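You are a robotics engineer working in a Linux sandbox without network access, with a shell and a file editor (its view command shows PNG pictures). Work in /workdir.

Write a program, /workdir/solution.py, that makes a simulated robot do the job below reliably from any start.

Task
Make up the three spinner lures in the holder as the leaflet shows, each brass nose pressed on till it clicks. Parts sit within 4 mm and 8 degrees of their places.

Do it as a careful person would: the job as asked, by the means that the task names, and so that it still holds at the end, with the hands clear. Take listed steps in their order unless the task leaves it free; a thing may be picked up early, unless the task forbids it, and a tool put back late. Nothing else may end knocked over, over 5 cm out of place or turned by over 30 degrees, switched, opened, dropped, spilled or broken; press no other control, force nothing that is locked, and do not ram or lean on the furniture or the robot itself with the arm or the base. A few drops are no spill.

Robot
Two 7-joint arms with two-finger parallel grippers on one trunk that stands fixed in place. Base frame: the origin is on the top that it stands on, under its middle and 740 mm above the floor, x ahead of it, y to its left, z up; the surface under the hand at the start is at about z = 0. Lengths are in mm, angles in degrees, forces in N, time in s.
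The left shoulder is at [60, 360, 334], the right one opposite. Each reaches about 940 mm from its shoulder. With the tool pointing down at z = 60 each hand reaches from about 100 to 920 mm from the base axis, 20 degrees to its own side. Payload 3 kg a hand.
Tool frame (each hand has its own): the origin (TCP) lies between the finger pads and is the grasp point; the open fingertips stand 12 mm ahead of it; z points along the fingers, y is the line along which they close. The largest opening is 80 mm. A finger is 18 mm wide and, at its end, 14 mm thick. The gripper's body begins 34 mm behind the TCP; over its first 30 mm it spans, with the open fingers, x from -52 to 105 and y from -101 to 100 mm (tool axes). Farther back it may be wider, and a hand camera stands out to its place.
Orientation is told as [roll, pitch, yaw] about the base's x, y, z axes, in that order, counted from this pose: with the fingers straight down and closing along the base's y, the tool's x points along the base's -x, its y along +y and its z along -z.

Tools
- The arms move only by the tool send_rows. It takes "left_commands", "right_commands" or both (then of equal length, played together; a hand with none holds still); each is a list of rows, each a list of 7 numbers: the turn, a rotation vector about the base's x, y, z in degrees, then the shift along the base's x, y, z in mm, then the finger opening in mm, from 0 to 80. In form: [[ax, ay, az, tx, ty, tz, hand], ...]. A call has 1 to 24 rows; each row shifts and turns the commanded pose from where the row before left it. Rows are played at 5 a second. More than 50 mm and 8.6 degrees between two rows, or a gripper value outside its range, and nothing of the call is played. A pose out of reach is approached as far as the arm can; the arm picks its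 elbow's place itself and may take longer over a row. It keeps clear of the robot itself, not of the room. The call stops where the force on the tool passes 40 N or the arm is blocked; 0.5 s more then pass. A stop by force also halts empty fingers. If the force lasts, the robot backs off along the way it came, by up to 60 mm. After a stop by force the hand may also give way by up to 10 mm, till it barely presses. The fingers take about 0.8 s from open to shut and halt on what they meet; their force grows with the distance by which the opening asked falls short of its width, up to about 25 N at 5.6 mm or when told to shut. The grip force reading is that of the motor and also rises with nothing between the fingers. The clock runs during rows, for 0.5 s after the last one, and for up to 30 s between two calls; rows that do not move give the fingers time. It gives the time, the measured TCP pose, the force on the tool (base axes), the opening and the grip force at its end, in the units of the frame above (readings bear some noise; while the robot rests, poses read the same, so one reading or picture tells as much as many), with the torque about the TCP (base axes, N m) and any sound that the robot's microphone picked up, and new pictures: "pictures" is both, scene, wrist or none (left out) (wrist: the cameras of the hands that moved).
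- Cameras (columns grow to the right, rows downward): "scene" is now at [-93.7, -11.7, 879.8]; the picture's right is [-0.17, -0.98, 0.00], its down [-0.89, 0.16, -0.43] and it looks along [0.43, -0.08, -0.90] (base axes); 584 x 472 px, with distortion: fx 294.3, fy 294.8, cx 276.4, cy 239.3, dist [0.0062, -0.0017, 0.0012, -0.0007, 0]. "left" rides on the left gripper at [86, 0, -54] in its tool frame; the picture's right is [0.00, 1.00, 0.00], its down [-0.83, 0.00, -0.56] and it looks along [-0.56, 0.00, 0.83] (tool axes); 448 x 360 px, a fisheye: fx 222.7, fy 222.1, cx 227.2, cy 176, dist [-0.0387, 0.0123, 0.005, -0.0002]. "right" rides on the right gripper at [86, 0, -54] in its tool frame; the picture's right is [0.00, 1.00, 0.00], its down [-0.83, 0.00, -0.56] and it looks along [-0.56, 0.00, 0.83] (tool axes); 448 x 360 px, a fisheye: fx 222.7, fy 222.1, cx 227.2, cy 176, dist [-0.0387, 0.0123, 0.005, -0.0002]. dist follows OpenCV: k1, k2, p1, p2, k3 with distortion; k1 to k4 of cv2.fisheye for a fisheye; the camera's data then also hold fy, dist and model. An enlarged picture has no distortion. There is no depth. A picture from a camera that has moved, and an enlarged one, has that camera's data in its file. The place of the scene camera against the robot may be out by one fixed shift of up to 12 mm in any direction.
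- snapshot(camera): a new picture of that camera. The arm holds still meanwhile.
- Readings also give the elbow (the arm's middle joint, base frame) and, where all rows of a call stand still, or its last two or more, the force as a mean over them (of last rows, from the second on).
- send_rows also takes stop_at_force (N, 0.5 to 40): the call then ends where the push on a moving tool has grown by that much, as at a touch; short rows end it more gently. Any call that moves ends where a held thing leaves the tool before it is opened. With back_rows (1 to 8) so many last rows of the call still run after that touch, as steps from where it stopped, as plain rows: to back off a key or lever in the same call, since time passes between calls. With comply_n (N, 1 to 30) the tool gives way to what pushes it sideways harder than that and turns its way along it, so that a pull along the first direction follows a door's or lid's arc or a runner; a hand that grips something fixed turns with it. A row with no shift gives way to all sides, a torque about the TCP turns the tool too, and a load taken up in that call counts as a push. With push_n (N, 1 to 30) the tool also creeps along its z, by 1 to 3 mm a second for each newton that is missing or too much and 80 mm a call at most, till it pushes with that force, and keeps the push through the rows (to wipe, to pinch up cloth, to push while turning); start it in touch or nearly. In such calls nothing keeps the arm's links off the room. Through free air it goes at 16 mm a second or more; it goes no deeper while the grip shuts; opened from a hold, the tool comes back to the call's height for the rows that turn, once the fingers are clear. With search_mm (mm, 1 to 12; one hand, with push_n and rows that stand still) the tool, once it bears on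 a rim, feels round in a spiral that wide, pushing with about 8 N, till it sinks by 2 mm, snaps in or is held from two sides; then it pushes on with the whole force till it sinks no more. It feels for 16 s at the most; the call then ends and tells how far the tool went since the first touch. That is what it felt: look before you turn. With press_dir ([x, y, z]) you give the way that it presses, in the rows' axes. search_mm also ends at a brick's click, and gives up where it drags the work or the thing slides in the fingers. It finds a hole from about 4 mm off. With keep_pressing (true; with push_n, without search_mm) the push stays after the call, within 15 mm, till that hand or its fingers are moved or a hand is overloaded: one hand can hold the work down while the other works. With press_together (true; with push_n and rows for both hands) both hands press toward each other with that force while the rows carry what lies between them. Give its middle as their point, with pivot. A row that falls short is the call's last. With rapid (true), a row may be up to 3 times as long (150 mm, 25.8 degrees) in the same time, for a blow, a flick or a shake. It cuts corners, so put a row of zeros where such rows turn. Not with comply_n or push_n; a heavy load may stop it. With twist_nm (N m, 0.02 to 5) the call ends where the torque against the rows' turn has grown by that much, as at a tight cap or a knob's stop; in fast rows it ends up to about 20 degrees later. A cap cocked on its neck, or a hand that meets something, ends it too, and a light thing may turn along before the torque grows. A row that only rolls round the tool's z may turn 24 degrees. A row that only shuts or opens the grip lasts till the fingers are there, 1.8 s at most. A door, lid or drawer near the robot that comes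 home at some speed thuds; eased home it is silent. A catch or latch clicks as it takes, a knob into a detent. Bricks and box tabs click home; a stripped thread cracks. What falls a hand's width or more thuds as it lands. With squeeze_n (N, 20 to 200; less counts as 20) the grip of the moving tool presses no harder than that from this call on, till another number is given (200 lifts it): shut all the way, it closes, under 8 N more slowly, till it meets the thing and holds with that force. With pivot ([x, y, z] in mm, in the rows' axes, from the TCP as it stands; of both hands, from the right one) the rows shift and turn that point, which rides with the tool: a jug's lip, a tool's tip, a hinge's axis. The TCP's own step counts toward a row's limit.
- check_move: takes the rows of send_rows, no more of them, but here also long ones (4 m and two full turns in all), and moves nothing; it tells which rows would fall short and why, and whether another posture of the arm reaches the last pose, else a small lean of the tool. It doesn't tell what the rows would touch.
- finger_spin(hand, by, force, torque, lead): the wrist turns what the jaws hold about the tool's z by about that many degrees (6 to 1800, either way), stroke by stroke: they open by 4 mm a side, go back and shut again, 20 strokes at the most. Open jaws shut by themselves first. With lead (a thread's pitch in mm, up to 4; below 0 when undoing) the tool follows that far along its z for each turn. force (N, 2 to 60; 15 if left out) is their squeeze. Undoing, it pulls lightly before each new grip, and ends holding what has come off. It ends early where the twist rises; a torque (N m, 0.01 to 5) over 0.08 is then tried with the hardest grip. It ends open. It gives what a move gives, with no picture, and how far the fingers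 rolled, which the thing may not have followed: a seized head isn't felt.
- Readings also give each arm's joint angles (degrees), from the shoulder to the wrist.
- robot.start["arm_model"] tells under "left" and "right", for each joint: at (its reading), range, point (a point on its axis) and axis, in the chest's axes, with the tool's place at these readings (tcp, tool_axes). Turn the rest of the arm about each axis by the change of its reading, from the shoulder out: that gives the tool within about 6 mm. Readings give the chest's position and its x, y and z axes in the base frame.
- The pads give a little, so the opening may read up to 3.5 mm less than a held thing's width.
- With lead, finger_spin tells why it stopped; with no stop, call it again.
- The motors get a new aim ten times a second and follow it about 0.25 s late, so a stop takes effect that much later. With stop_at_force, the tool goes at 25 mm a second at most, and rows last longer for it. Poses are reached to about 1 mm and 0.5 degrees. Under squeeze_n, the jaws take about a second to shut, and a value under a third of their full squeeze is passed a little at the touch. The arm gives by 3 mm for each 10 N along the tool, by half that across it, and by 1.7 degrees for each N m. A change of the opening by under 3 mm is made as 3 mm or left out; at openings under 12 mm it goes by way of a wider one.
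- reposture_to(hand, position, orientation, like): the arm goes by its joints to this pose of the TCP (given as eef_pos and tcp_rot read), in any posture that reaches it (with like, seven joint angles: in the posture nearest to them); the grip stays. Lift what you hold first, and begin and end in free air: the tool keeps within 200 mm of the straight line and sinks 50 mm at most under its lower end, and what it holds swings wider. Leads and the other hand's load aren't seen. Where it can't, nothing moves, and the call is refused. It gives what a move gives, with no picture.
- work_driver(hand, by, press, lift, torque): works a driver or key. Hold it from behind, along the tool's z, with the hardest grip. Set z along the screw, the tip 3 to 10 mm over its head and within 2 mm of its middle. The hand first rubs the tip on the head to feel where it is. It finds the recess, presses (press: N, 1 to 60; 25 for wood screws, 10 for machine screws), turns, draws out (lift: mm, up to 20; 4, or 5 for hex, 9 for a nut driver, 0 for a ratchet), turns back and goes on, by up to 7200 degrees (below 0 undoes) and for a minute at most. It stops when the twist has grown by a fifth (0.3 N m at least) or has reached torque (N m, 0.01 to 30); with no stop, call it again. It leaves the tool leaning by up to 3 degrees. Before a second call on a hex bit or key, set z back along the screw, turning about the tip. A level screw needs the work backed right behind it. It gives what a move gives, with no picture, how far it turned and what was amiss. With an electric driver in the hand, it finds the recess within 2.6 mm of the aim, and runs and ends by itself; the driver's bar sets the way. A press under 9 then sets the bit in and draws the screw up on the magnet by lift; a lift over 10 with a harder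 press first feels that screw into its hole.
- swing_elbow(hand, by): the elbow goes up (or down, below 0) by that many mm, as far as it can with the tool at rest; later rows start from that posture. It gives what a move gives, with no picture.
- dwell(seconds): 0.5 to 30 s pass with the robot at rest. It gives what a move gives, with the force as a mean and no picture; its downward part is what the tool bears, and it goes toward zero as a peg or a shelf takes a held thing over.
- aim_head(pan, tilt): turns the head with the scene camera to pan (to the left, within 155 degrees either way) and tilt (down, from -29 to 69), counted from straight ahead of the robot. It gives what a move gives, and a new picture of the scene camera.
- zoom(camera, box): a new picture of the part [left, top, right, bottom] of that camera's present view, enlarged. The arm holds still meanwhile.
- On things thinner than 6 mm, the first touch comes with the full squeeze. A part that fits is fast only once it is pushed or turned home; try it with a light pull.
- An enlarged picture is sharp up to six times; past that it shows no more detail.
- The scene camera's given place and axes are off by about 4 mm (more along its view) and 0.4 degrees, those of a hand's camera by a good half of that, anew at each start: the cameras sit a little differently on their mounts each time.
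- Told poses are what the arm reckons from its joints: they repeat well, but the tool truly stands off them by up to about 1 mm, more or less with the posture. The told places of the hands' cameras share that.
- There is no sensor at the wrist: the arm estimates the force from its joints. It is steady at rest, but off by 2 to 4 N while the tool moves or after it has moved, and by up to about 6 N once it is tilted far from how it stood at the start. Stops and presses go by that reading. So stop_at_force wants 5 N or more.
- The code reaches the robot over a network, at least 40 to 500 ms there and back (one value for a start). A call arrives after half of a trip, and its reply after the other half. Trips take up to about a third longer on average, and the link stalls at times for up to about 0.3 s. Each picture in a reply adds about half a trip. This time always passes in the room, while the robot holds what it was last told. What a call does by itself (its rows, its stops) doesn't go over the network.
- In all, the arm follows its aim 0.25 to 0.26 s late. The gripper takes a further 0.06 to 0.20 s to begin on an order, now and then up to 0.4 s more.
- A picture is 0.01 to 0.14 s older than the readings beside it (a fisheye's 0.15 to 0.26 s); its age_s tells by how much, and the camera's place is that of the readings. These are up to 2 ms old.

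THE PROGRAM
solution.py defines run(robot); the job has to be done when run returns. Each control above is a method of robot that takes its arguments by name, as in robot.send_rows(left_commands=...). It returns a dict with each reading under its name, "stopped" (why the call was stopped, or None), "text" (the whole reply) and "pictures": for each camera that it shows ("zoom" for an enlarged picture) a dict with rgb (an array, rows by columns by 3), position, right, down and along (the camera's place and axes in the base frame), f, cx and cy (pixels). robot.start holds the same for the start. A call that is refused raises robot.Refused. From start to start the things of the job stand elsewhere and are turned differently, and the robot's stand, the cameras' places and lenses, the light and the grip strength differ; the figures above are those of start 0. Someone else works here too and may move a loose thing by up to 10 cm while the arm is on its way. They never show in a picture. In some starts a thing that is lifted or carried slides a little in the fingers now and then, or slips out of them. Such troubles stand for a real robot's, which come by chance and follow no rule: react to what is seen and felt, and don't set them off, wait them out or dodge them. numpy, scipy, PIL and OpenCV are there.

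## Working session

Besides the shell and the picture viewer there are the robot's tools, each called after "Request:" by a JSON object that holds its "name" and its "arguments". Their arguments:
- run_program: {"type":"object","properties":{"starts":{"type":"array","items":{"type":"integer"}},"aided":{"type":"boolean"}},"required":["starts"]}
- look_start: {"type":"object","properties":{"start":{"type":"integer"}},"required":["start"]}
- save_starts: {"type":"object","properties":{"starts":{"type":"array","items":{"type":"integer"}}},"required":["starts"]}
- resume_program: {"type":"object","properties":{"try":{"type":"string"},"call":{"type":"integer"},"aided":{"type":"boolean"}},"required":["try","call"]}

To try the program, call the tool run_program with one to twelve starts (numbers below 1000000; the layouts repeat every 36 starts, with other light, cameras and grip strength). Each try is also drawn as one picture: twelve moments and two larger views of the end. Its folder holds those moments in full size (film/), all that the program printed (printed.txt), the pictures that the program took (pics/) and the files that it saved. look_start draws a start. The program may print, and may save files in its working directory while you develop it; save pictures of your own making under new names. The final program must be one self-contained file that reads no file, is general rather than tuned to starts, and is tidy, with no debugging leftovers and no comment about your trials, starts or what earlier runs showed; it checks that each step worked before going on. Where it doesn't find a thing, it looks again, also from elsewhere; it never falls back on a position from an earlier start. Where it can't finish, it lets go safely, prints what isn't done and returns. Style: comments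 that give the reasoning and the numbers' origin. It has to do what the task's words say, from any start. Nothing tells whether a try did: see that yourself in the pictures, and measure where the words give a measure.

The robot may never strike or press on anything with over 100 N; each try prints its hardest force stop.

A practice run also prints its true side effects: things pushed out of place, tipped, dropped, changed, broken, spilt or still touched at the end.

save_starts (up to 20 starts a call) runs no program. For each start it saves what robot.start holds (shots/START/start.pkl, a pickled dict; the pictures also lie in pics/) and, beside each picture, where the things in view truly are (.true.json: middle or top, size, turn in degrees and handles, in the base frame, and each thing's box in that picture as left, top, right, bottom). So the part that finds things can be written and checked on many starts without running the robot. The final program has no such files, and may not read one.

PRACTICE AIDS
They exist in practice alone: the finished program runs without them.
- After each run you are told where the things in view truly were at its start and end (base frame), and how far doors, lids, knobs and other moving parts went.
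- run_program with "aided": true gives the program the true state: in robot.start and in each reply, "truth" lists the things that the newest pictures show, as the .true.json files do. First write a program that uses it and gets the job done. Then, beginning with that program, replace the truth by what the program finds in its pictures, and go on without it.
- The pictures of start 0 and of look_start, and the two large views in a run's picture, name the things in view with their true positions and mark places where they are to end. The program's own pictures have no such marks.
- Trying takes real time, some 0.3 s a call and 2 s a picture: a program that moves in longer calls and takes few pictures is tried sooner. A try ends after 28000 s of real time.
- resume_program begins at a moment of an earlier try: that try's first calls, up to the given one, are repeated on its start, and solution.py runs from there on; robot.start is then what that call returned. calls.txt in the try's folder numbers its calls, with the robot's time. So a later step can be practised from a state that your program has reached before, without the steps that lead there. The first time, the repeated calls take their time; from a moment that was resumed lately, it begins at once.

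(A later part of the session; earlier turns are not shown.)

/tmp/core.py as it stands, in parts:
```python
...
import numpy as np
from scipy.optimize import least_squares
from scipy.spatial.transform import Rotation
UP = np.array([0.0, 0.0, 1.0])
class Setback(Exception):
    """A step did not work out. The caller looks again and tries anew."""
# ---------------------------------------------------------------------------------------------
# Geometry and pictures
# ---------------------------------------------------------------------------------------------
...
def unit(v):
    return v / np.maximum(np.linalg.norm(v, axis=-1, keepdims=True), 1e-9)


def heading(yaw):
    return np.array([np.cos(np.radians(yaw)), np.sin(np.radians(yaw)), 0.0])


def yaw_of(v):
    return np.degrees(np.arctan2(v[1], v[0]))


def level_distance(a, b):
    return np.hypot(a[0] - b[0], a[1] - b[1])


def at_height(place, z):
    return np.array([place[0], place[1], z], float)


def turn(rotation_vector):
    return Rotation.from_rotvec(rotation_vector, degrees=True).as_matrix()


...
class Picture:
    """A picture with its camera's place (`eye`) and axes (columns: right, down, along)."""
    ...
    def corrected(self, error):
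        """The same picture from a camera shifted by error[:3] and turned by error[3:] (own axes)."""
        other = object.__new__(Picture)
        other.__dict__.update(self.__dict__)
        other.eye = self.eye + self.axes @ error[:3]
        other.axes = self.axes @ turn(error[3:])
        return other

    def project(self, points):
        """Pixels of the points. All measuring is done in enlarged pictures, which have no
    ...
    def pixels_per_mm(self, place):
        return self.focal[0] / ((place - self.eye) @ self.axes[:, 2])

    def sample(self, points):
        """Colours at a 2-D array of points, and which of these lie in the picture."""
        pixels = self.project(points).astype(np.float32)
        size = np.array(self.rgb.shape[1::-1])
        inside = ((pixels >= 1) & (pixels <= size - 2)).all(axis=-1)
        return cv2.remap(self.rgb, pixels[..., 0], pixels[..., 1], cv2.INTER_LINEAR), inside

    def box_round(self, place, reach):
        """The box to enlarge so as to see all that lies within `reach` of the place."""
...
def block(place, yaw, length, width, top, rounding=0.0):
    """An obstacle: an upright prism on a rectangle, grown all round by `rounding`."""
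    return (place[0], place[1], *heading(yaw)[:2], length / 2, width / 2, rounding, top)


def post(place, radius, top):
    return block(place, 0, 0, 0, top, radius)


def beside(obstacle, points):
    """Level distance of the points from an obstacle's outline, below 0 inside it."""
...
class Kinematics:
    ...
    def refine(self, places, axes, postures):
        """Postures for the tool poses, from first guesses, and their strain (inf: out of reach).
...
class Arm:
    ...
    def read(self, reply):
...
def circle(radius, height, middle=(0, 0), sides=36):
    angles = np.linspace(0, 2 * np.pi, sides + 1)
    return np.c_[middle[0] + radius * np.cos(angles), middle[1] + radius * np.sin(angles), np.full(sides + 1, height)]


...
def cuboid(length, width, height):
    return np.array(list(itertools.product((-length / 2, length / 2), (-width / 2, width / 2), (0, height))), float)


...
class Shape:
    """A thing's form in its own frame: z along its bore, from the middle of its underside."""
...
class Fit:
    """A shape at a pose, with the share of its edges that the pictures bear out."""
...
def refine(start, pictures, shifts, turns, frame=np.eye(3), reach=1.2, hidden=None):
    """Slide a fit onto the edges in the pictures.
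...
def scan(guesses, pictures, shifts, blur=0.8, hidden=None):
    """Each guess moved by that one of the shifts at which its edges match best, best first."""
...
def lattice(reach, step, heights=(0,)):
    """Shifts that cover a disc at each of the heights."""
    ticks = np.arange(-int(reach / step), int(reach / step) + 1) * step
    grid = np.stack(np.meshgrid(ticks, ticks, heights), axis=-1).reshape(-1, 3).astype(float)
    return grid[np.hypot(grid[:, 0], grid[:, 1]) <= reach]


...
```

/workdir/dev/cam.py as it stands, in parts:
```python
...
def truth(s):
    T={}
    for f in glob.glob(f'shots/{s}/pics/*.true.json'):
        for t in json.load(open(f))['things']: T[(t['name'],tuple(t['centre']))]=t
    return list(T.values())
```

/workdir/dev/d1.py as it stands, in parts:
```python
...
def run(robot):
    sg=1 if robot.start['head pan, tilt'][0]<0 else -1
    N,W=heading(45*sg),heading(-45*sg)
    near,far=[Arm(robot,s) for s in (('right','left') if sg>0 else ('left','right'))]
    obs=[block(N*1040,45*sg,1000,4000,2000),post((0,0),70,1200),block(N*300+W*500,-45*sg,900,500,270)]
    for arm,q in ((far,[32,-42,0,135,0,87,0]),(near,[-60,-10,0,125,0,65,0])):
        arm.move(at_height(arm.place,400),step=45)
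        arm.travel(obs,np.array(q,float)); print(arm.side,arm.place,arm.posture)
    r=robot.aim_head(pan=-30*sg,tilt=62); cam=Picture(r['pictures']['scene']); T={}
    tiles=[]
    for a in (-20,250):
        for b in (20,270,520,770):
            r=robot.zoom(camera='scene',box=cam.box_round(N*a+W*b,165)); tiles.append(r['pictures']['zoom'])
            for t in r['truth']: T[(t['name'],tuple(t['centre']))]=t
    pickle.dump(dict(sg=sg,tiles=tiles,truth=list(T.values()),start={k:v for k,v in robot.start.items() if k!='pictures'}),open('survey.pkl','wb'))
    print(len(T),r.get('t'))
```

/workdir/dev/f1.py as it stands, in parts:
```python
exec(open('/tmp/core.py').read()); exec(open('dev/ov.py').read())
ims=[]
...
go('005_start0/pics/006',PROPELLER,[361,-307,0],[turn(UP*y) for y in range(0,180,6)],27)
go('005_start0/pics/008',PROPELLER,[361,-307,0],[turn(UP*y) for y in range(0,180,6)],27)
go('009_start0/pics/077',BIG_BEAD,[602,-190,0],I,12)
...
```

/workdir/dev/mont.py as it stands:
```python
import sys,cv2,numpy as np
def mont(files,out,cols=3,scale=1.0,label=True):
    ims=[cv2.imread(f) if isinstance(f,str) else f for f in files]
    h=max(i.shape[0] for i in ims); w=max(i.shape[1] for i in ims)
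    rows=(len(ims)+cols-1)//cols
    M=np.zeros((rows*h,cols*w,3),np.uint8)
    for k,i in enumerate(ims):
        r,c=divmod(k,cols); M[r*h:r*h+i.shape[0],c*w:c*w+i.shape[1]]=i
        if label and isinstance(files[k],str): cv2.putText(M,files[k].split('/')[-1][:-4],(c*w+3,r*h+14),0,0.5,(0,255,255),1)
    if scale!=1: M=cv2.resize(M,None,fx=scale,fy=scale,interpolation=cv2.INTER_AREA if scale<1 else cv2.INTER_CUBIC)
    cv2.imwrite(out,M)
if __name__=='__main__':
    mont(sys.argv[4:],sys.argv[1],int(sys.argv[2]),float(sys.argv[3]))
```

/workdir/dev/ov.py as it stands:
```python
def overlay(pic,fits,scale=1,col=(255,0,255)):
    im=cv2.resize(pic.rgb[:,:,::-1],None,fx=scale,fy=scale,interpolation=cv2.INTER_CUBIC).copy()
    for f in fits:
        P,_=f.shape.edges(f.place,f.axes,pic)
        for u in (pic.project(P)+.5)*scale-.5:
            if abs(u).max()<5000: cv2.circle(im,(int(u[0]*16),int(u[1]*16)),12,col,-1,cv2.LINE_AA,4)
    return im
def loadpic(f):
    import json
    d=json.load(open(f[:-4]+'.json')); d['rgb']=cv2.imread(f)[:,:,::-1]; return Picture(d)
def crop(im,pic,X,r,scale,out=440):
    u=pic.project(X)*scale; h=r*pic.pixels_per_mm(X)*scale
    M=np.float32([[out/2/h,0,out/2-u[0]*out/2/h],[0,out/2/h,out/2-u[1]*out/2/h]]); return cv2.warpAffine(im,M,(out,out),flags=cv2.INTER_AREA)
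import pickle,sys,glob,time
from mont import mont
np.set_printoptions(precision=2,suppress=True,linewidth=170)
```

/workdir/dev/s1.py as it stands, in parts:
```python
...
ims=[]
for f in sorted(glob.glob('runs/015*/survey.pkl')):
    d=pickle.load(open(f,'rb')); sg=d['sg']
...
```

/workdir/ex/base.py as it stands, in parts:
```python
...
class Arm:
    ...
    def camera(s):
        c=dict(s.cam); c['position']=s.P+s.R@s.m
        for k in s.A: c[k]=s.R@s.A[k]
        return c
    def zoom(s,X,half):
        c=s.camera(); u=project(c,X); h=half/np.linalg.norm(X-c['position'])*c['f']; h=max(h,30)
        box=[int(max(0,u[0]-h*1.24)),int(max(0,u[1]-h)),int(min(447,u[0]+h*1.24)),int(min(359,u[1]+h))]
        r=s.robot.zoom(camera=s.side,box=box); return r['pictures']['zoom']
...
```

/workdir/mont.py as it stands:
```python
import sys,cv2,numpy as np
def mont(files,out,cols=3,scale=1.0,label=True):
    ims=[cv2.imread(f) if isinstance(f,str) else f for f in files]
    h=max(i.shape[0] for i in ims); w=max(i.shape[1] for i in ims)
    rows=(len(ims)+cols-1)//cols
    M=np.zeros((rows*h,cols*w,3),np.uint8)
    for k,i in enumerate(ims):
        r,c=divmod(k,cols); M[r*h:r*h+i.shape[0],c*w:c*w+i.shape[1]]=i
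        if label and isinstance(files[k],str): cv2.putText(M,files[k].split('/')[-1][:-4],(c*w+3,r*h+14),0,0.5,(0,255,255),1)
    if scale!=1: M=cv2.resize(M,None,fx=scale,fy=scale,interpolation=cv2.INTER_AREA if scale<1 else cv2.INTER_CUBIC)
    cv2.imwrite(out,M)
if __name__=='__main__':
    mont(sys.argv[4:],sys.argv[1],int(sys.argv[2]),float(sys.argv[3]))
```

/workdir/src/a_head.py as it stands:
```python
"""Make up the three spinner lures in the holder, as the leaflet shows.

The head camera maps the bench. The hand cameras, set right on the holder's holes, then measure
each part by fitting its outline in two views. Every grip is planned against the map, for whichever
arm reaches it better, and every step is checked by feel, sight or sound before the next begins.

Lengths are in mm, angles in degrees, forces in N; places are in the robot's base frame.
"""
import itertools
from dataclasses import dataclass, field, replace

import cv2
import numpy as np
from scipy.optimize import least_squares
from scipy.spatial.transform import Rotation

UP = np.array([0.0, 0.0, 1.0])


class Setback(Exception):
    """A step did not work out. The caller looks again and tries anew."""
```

View /workdir/v/m.png

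```text
The path /workdir/v/m.png does not exist. Please provide a valid path.
```

```bash
cd /workdir && sed -i 's#005_start0/pics/008#005_start0/pics/009#' dev/f1.py; ls runs/008_start0/pics/030* runs/009_start0/pics/077* | head -4; python3 dev/f1.py
```

```text
runs/008_start0/pics/030_zoom.json
runs/008_start0/pics/030_zoom.png
runs/009_start0/pics/077_zoom.json
runs/009_start0/pics/077_zoom.png
014_start0/pics/177 nose 0.61 0.48 [ 300.52 -179.29   83.29] 1.3295086879801634 0.055327415466308594 0.07920956611633301
014_start0/pics/177 small bead 0.86 0.78 [ 303.24 -176.55   71.05] 0.23034271886513877 0.03696894645690918 0.05197286605834961
013_start0/pics/171 propeller 0.59 0.51 [ 302.72 -176.92   61.91] 4.716199294530564 0.09240460395812988 0.11787080764770508
014_start0/pics/177 propeller 0.6 0.51 [ 303.25 -175.73   61.05] 2.647660330201005 0.0968632698059082 0.11778521537780762
005_start0/pics/006 propeller 0.76 0.64 [ 359.93 -308.11   -0.09] 2.4609577007704653 0.11571788787841797 0.1503162384033203
005_start0/pics/009 propeller 0.73 0.67 [ 360.45 -306.73   -2.61] 2.5255339463765734 0.14560627937316895 0.18405508995056152
009_start0/pics/077 big bead 0.91 0.96 [ 600.5  -190.56    1.28] 1.2696135566167817 0.050595760345458984 0.0764009952545166
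014_start0/pics/146 nose 0.92 0.62 [ 705.56 -427.43    5.14] 89.31641486330248 0.04744362831115723 0.06738567352294922
008_start0/pics/030 body 0.76 0.7 [379.59 -81.68   5.84] 1.4090980139713307 0.046278953552246094 0.07639503479003906
```

View /workdir/v/m.png

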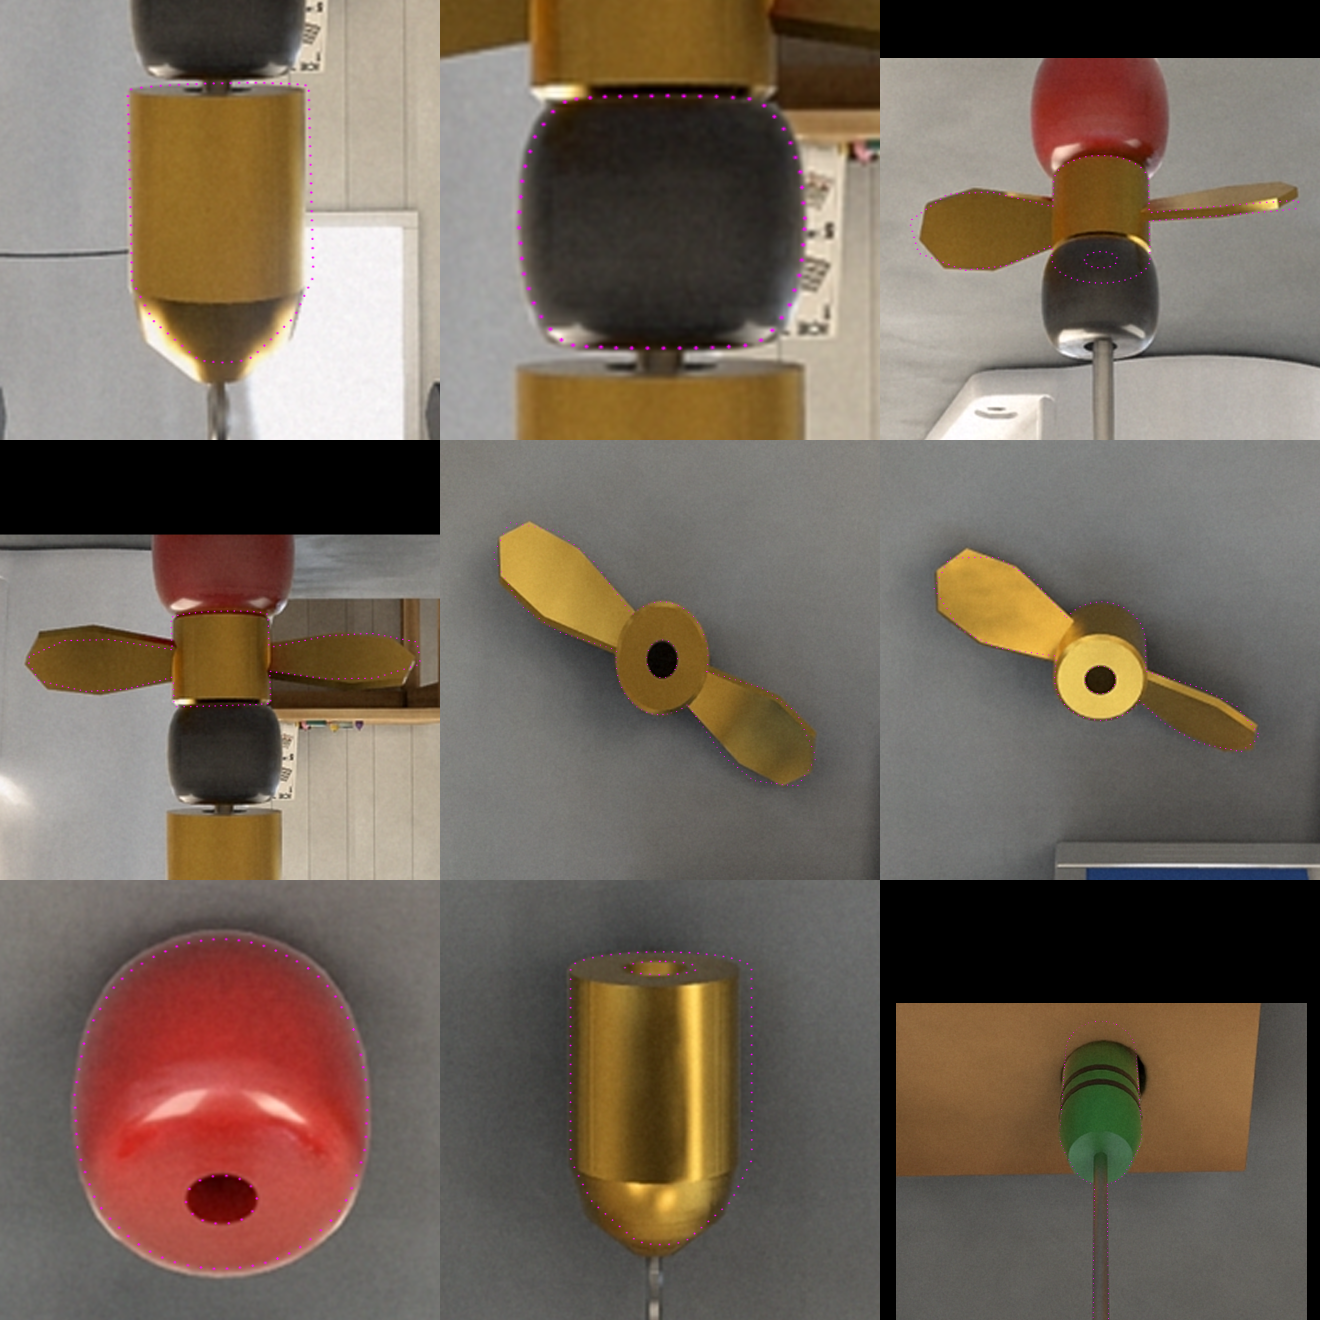

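```bash
cd /workdir && cat >> src/f_things.py <<'E'
def slab(name, length, width, height, rims=()):
    top = cuboid(length, width, height)[[1, 3, 7, 5, 1]]
    return Shape(name, [cuboid(length, width, height)], [(top, UP), *rims], spacing=2.0)


HOLDER_TOP, HOLE_PITCH, HOLE_RADIUS = 24.0, 60.0, 7.4
HOLE = Shape("hole", [], [(circle(HOLE_RADIUS, 0), UP)], spacing=1.0)
HOLDER = slab("holder", 156, 48, HOLDER_TOP, [(circle(HOLE_RADIUS, HOLDER_TOP, (k * HOLE_PITCH, 0)), UP) for k in (-1, 0, 1)])
BOARD = slab("board", 184, 124, 12)
RACK = slab("rack", 160, 44, 18)


E
cat > src/g_bench.py <<'E'
# ---------------------------------------------------------------------------------------------
# The bench
# ---------------------------------------------------------------------------------------------

def best_rectangle(image, length, width, yaws):
    """Column, row and turn of the rectangle (in pixels) that stands out most from its border."""
    reach = int(np.hypot(length, width) / 2) + 8
    x, y = np.meshgrid(*[np.arange(-reach, reach + 1.0)] * 2)
    best = []
    for yaw in yaws:
        edge = beside(block((0, 0), yaw, length, width, 0), np.dstack([x, y]))
        inner, border = edge < 0, (edge > 0) & (edge < 6)
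        scores = cv2.filter2D(image, -1, (inner / inner.sum() - border / border.sum()).astype(np.float32))
        _, score, _, (column, row) = cv2.minMaxLoc(scores)
        best.append((score, column, row, yaw))
    return max(best)


def covered(picture, obstacles, points):
    """Which of the points lie behind or within the obstacles, as the camera sees them."""
    hidden = np.zeros(points.shape[:-1], bool)
    rise = picture.eye[2] - points[..., 2:]
    for obstacle in obstacles:
        top = min(obstacle[-1], 0.8 * picture.eye[2])
        lean = level_distance(obstacle, picture.eye) / picture.eye[2]
        for z in np.linspace(0, top, min(int(top * lean / 6), 25) + 2):
            hidden |= beside(obstacle, points + (picture.eye - points) * (z - points[..., 2:]) / rise) < 2
    return hidden


class Bench:
    """Where the large things stand. `inward` points at the wall, `along` runs beside it."""

    def __init__(self, robot):
        self.robot = robot
        # The robot stands on the bench at 45 degrees to the wall, its head turned to the work.
        self.side = 1 if robot.start["head pan, tilt"][0] < 0 else -1
        self.inward, self.along = heading(45 * self.side), heading(-45 * self.side)
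        self.camera_error = np.zeros(6)
        self.tiles, self.boards, self.holder, self.rack, self.leaflet = [], [], None, None, None

    def spot(self, inward, along, z=0.0):
        return np.multiply.outer(inward, self.inward) + np.multiply.outer(along, self.along) + z * UP

    def photograph(self):
        """Cover the reach of both arms with enlarged pictures of the head camera."""
        whole = Picture(self.robot.aim_head(pan=-30 * self.side, tilt=62)["pictures"]["scene"])
        boxes = [whole.box_round(self.spot(inward, along), 175) for inward in (-20, 260) for along in (20, 280, 540, 800)]
        self.tiles = [Picture(self.robot.zoom(camera="scene", box=box)["pictures"]["zoom"]) for box in boxes]

    @property
    def pictures(self):
        return [tile.corrected(self.camera_error) for tile in self.tiles]

    def top_view(self, points):
        """The pictures joined into one, with the grey of the bench as 1 in each colour."""
        view = np.zeros(points.shape, np.float32)
        for picture in self.pictures:
            colours, inside = picture.sample(points)
            colours, known = colours + np.float32(1), view[..., 0] > 0
            # Each picture has an exposure of its own.
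            shared = inside & known
            gain = np.median(view[shared] / colours[shared], axis=0) if shared.sum() > 100 else 1
            view[inside & ~known] = (colours * gain)[inside & ~known]
        known = view[..., 0] > 0
        view /= np.median(view[known], axis=0)
        view[~known] = 1
        return view

    def map(self):
        """Find the leaflet, the holder, the two boards and the rack."""
        pitch = 2.0
        inward, along = np.meshgrid(np.arange(-120, 470, pitch), np.arange(-120, 960, pitch), indexing="ij")
        points = self.spot(inward, along, 6)
        view = self.top_view(points)
        light = cv2.blur(view.min(axis=2), (3, 3))
        wood = (view[..., 0] > 1.6 * view[..., 2]).astype(np.float32)

        count, labels, stats, _ = cv2.connectedComponentsWithStats(((light > 1.3) & (inward > 200)).astype(np.uint8))
        paper = labels == 1 + np.argmax(stats[1:, cv2.CC_STAT_AREA]) if count > 1 else labels < 0
        if paper.sum() * pitch ** 2 < 8000:
            raise Setback("the leaflet is not to be seen")
        # Its foot is the longest side of its outline that faces the robot.
        hull = cv2.approxPolyDP(cv2.convexHull(cv2.findNonZero(paper.astype(np.uint8))), 2, True)[:, 0]
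        sides = [(a, b) for a, b in zip(hull, np.roll(hull, -1, axis=0)) if b[0] > a[0]]
        a, b = (points[row, column] for column, row in max(sides, key=lambda ends: ends[1][0] - ends[0][0]))
        self.leaflet = at_height((a + b) / 2, 0), unit(b - a)
        behind = (points - self.leaflet[0]) @ self.behind_leaflet > -6

        def find(shape, image, yaws):
            length, width, _ = np.ptp(shape.points, axis=0)
            score, column, row, yaw = best_rectangle(image, length / pitch, width / pitch, yaws)
            if score < 0.15:
                raise Setback(f"the {shape.name} is not to be seen")
            direction = np.cos(np.radians(yaw)) * self.along + np.sin(np.radians(yaw)) * self.inward
            fit = self.measure(Fit(shape, at_height(points[row, column], 0), turn(yaw_of(direction) * UP)))
            image[beside(self.outline(fit), points) < 4] = image.min()
            return fit

        if self.holder is None:
            self.holder = find(HOLDER, np.where(behind | (inward < -40), 1, np.clip(light, 1, 1.6)), range(-6, 7, 3))
        wood[behind] = 0
        self.boards = [find(BOARD, wood, range(-90, 90, 3)) for _ in range(2)]
        self.rack = find(RACK, wood, range(-90, 90, 3))

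    def measure(self, guess):
        """Fit a thing that stands flat on the bench in the head camera's pictures."""
        pictures = sorted(self.pictures, key=lambda p: np.abs(p.project(guess.middle) - np.array(p.rgb.shape[1::-1]) / 2).max())[:2]
        guesses = [replace(guess, axes=turn(yaw * UP) @ guess.axes) for yaw in (-3, -1.5, 0, 1.5, 3)]
        return refine(scan(guesses, pictures, lattice(18, 1), blur=1.5)[0], pictures, (3, 3, 0), (0, 0, 2))

    @property
    def behind_leaflet(self):
        return self.side * np.cross(UP, self.leaflet[1])

    @staticmethod
    def outline(fit):
        return block(fit.place, yaw_of(fit.axes[:, 0]), *np.ptp(fit.shape.points, axis=0))

    def robot_parts(self):
        """The wall, the head's mast with its foot, and the arms' bases."""
        return [block(self.spot(1050, 0), yaw_of(self.inward), 1000, 4000, 2000),
                post((0, 0), 52, 30), block((-15, 0), 0, 160, 52, 130), post((0, 0), 35, 1200),
                post((60, 360), 95, 700), post((60, -360), 95, 700)]

    def tall_things(self):
        """All that stands up from the bench, but for the boards."""
        if self.leaflet is None:
            # Not mapped yet: keep above the leaflet's height everywhere.
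            return self.robot_parts() + [block(self.spot(250, 450), yaw_of(self.along), 1000, 700, 270)]
        things = self.robot_parts() + [self.outline(self.holder), self.outline(self.rack)]
        yaw = yaw_of(self.holder.axes[:, 0])
        for x in (-30, 30):
            # The holder's four lugs, with their bolts.
            things.append(block(self.holder.place + x * self.holder.axes[:, 0], yaw, 24, 92, 4))
            things += [post(self.holder.place + self.holder.axes @ [x, y, 0], 6.5, 9) for y in (-35, 35)]
        # The leaflet is a tent 420 wide, 193 deep and 265 high.
        foot, direction = self.leaflet
        for z in np.arange(0, 265, 26.5):
            things.append(block(foot + 96 * self.behind_leaflet, yaw_of(direction), 430, 197 - z * 193 / 265, z + 26.5))
        return things

    def obstacles(self):
        things = self.tall_things()
        for board in self.boards:
            things.append(self.outline(board))
            things += [post(board.place + board.axes @ [x, y, 0], 2, 18) for x in (-62, 0, 62) for y in (-36, 36)]
        return things

    def blobs(self, picture, also_hidden=()):
        """Places, with their strengths, where something the size of a part stands out."""
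        corners = np.array([(0, 0), (1, 0), (0, 1), (1, 1)]) * picture.rgb.shape[1::-1]
        rays = np.c_[(corners - picture.centre) / picture.focal, np.ones(4)] @ picture.axes.T
        ground = picture.eye + rays * picture.eye[2] / np.maximum(-rays[:, 2:], 0.3)
        spans = [np.arange(max(v.min(), low), min(v.max(), high)) for v, low, high in
                 ((ground @ self.inward, -250, 540), (ground @ self.along, -130, 1000))]
        if min(map(len, spans)) < 40:
            return []
        points = self.spot(*np.meshgrid(*spans, indexing="ij"), 8)
        colours, inside = picture.sample(points)
        coarse = covered(picture, [*self.tall_things(), *also_hidden], points[::2, ::2])
        inside &= cv2.resize(coarse.astype(np.uint8), inside.shape[::-1], interpolation=cv2.INTER_NEAREST) == 0
        if not inside.any():
            return []
        # What is hidden takes the colour of the nearest bench in view, so as not to pull the median.
        nearest = distance_transform_edt(~inside, return_distances=False, return_indices=True)
        ground = cv2.medianBlur(colours[tuple(nearest)], 45)
        ratio = np.log((cv2.GaussianBlur(colours, (0, 0), 0.7) + 10.0) / (ground + 10.0))
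        grey = ratio.mean(axis=2, keepdims=True)
        # Shadows change the brightness only, so a change of hue counts for more.
        contrast = np.clip(np.hypot(grey[..., 0], 2 * np.linalg.norm(ratio - grey, axis=2)) - 0.08, 0, 0.5) * inside
        # The median rounds off the boards' corners, and their sides lie in shade.
        hue = np.log((colours[..., 0] + 10.0) / (colours[..., 2] + 10.0))
        for board in self.boards:
            edge = beside(self.outline(board), points)
            if (inside & (edge < -10)).any() and (inside & (edge > 15)).any():
                plain = np.minimum(*[np.abs(hue - np.median(hue[inside & where])) for where in (edge < -10, edge > 15)])
                contrast *= np.where(np.abs(edge + 5) < 15, np.clip(plain / 0.25 + np.maximum(grey[..., 0], 0), 0.25, 1), 1)
        strength = cv2.GaussianBlur(contrast.astype(np.float32), (0, 0), 4.5)
        peaks = (strength == cv2.dilate(strength, np.ones((17, 17)))) & (strength > 0.035)
        return list(zip(strength[peaks], points[peaks]))


E
sed -i 's/^from scipy.optimize import least_squares/from scipy.ndimage import distance_transform_edt\nfrom scipy.optimize import least_squares/' src/a_head.py
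cat > dev/s2.py <<'E'
exec(open('/tmp/core.py').read()); exec(open('dev/ov.py').read())
import json
class Fake: pass
def load(d):
    r=Fake()
    if glob.glob(d+'/survey.pkl'):
        s=pickle.load(open(d+'/survey.pkl','rb')); r.start={'head pan, tilt':[-s['sg'],0]}; tiles=[Picture(t) for t in s['tiles']]; T=s.get('truth',[])
    else:
        tiles=[loadpic(f) for f in sorted(glob.glob(d+'/pics/*zoom.png'))[1:]]; T=json.load(open(d+'/truth.json')); r.start={'head pan, tilt':[tiles[0].axes[1,2],0]}
    b=Bench(r); b.tiles=tiles; return b,T
def draw(b,marks,T=()):
    a,w=np.meshgrid(np.arange(440,-170,-1.25),np.arange(-120,900.,1.25),indexing='ij')
    im=np.clip(b.top_view(b.spot(a,w,8))*120,0,255).astype(np.uint8)[:,:,::-1].copy()
    px=lambda X:(int((X@b.along+120)/1.25),int((440-X@b.inward)/1.25))
    eye=b.pictures[0].eye; fl=lambda X:X+(eye-X)*(8-X[2])/(eye[2]-X[2])
    for f in [b.holder,b.rack,*b.boards]:
        L=f.place+f.shape.rims[0][0]@f.axes.T; cv2.polylines(im,[np.array([px(fl(x)) for x in L])],True,(255,0,255),1)
    cv2.line(im,px(b.leaflet[0]-210*b.leaflet[1]),px(b.leaflet[0]+210*b.leaflet[1]),(255,0,255),1)
    for s,X in marks:
        cv2.circle(im,px(X),14,(0,255,0) if s>.1 else (0,0,255),1); cv2.putText(im,'%d'%(s*100),(px(X)[0]+14,px(X)[1]),0,.45,(255,255,255),1)
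    return im
def merged(b):
    out=[]
    for s,X in sorted([x for p in b.pictures for x in b.blobs(p)],key=lambda x:-x[0]):
        if all(level_distance(X,Y)>16 for _,Y in out): out.append((s,X))
    return out
if __name__=='__main__':
  ims=[]
  for d in sys.argv[1:]:
    b,T=load(d); t=time.time(); b.map(); t1=time.time()-t; m=merged(b)
    print(d,round(t1,1),round(time.time()-t,1),[round(f.share,2) for f in [b.holder,b.rack,*b.boards]],len(m))
    ims.append(draw(b,m))
  mont(ims,'v/m.png',2,1)
E
cat src/[a-g]_*.py > /tmp/core.py; rm v/m.png; python3 dev/s2.py runs/015* runs/010_start3[6-9]
```

```text
runs/015_start108 3.4 11.9 [0.75, 0.8, 0.53, 0.66] 52
runs/015_start110 2.4 10.0 [0.73, 0.88, 0.54, 0.68] 46
runs/010_start36 2.7 13.3 [0.7, 0.8, 0.53, 0.7] 44
runs/010_start37 3.0 14.1 [0.68, 0.9, 0.59, 0.85] 42
runs/010_start38 2.6 15.2 [0.72, 0.9, 0.54, 0.75] 40
runs/010_start39 3.5 20.3 [0.77, 0.89, 0.59, 0.93] 44
```

View /workdir/v/m.png

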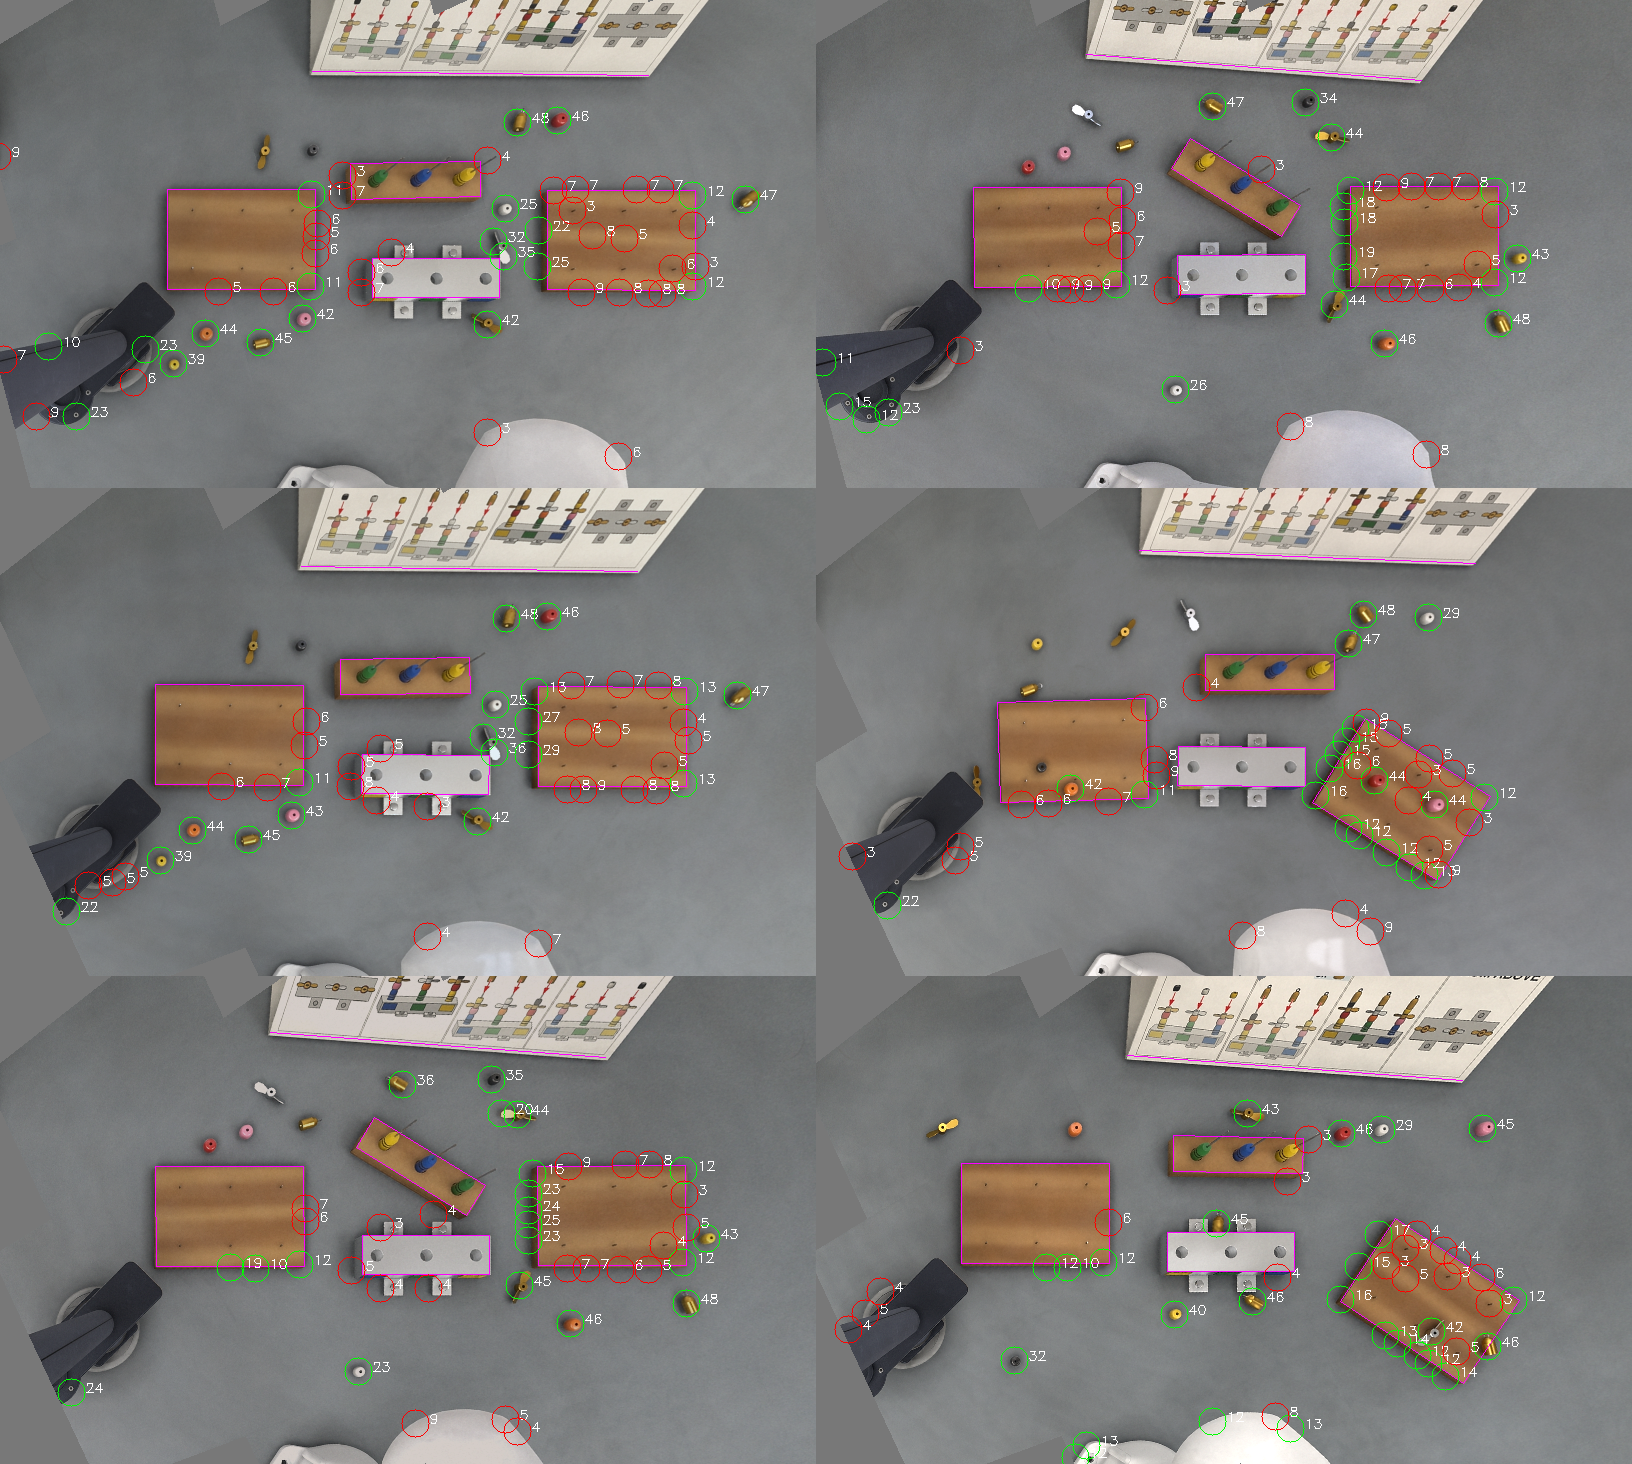

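```bash
cd /workdir && python3 - <<'E'
p='src/g_bench.py'; s=open(p).read()
a=s.index('def covered('); b=s.index('class Bench')
s=s[:a]+'''def shadow(obstacle, eye, z):
    """Points that span what an obstacle hides from a camera, on the level z."""
    x, y, cos, sin, half_length, half_width, rounding, top = obstacle
    corners = cuboid(2 * half_length, 2 * half_width, min(top, 0.7 * eye[2])) @ [[cos, sin, 0], [-sin, cos, 0], [0, 0, 1]]
    corners = (corners[:, None] + circle(rounding + 2, 0, (x, y), sides=12)).reshape(-1, 3)
    return eye + (corners - eye) * (eye[2] - z) / (eye[2] - corners[:, 2:])


'''+s[b:]
a=s.index('    def blobs(')
s=s[:a]+'''    def blobs(self, picture):
        """Places, with their strengths, where something the size of a part stands out."""
        corners = np.array([(0, 0), (1, 0), (0, 1), (1, 1)]) * picture.rgb.shape[1::-1]
        rays = np.c_[(corners - picture.centre) / picture.focal, np.ones(4)] @ picture.axes.T
        ground = picture.eye + rays * picture.eye[2] / np.maximum(-rays[:, 2:], 0.3)
        pitch, level = 1.5, 8.0
        spans = [np.arange(max(v.min(), low), min(v.max(), high), pitch) for v, low, high in
                 ((ground @ self.inward, -250, 540), (ground @ self.along, -130, 1000))]
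        if min(map(len, spans)) < 30:
            return []
        points = self.spot(*np.meshgrid(*spans, indexing="ij"), level)
        picture_mm = picture.corrected(np.zeros(6))
        picture_mm.rgb = cv2.GaussianBlur(picture.rgb, (0, 0), 0.6 * picture.pixels_per_mm(ground.mean(axis=0)))
        colours, inside = picture_mm.sample(points)
        inside = inside.astype(np.uint8)
        for obstacle in self.tall_things():
            hidden = (shadow(obstacle, picture.eye, level) - points[0, 0]) @ np.c_[self.along, self.inward] / pitch
            cv2.fillConvexPoly(inside, cv2.convexHull(np.round(hidden).astype(np.int32)), 0)
        # Shadows change the brightness only, so a change of hue counts for more.
        tone = np.log(colours + np.float32(10))
        tone = 2 * tone - 1.4 * tone.mean(axis=2, keepdims=True)
        others = np.where(inside[..., None], tone, np.float32(99))
        # A part differs from what lies round it in every direction; the edge of a board does not.
        yaws = [*range(0, 360, 20), *(yaw_of(board.axes[:, 0]) + k for board in self.boards for k in (0, 90, 180, 270))]
        contrast = np.full(inside.shape, 0.6, np.float32)
        for yaw in yaws:
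            differences = []
            for distance in (17, 30):
                column, row = distance / pitch * heading(yaw) @ np.c_[self.along, self.inward]
                moved = cv2.warpAffine(others, np.float32([[1, 0, -column], [0, 1, -row]]), inside.shape[::-1], borderValue=(99,) * 3)
                differences.append(np.sqrt(cv2.transform((moved - tone) ** 2, np.ones((1, 3)))))
            contrast = np.minimum(contrast, np.maximum(*differences))
        strength = cv2.GaussianBlur(np.maximum(contrast - 0.07, 0) * inside, (0, 0), 4.5 / pitch)
        peaks = (strength == cv2.dilate(strength, np.ones((11, 11)))) & (strength > 0.03)
        return list(zip(strength[peaks], points[peaks]))


'''
s=s.replace('''        return [block(self.spot(1050, 0), yaw_of(self.inward), 1000, 4000, 2000),
                post((0, 0), 52, 30), block((-15, 0), 0, 160, 52, 130), post((0, 0), 35, 1200),
                post((60, 360), 95, 700), post((60, -360), 95, 700)]''','''        return [block(self.spot(1050, 0), yaw_of(self.inward), 1000, 4000, 2000),
                post((0, 0), 52, 30), block((-15, 0), 0, 160, 52, 130), block((-160, 0), 0, 240, 140, 130),
                post((60, 360), 95, 700), post((60, -360), 95, 700)]''')
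s=s.replace('''        things = self.tall_things()
        for board''','''        # The mast leans back from its foot, so it hides less of the bench than this post would.
        things = self.tall_things() + [post((0, 0), 35, 1200)]
        for board''')
open(p,'w').write(s)
p='src/a_head.py'; s=open(p).read(); open(p,'w').write(s.replace("from scipy.ndimage import distance_transform_edt\n",""))
E
cat src/[a-g]_*.py > /tmp/core.py; rm v/m.png; python3 dev/s2.py runs/015* runs/010_start3[79] runs/010_start40 runs/010_start38
```

```text
runs/015_start108 3.8 4.7 [0.75, 0.8, 0.53, 0.66] 46
runs/015_start110 3.9 4.8 [0.73, 0.88, 0.54, 0.68] 42
runs/010_start37 3.9 5.0 [0.68, 0.9, 0.59, 0.85] 39
runs/010_start39 3.8 4.9 [0.77, 0.89, 0.59, 0.93] 49
runs/010_start40 3.0 3.8 [0.73, 0.9, 0.51, 0.82] 44
runs/010_start38 3.8 4.7 [0.72, 0.9, 0.54, 0.75] 43
```

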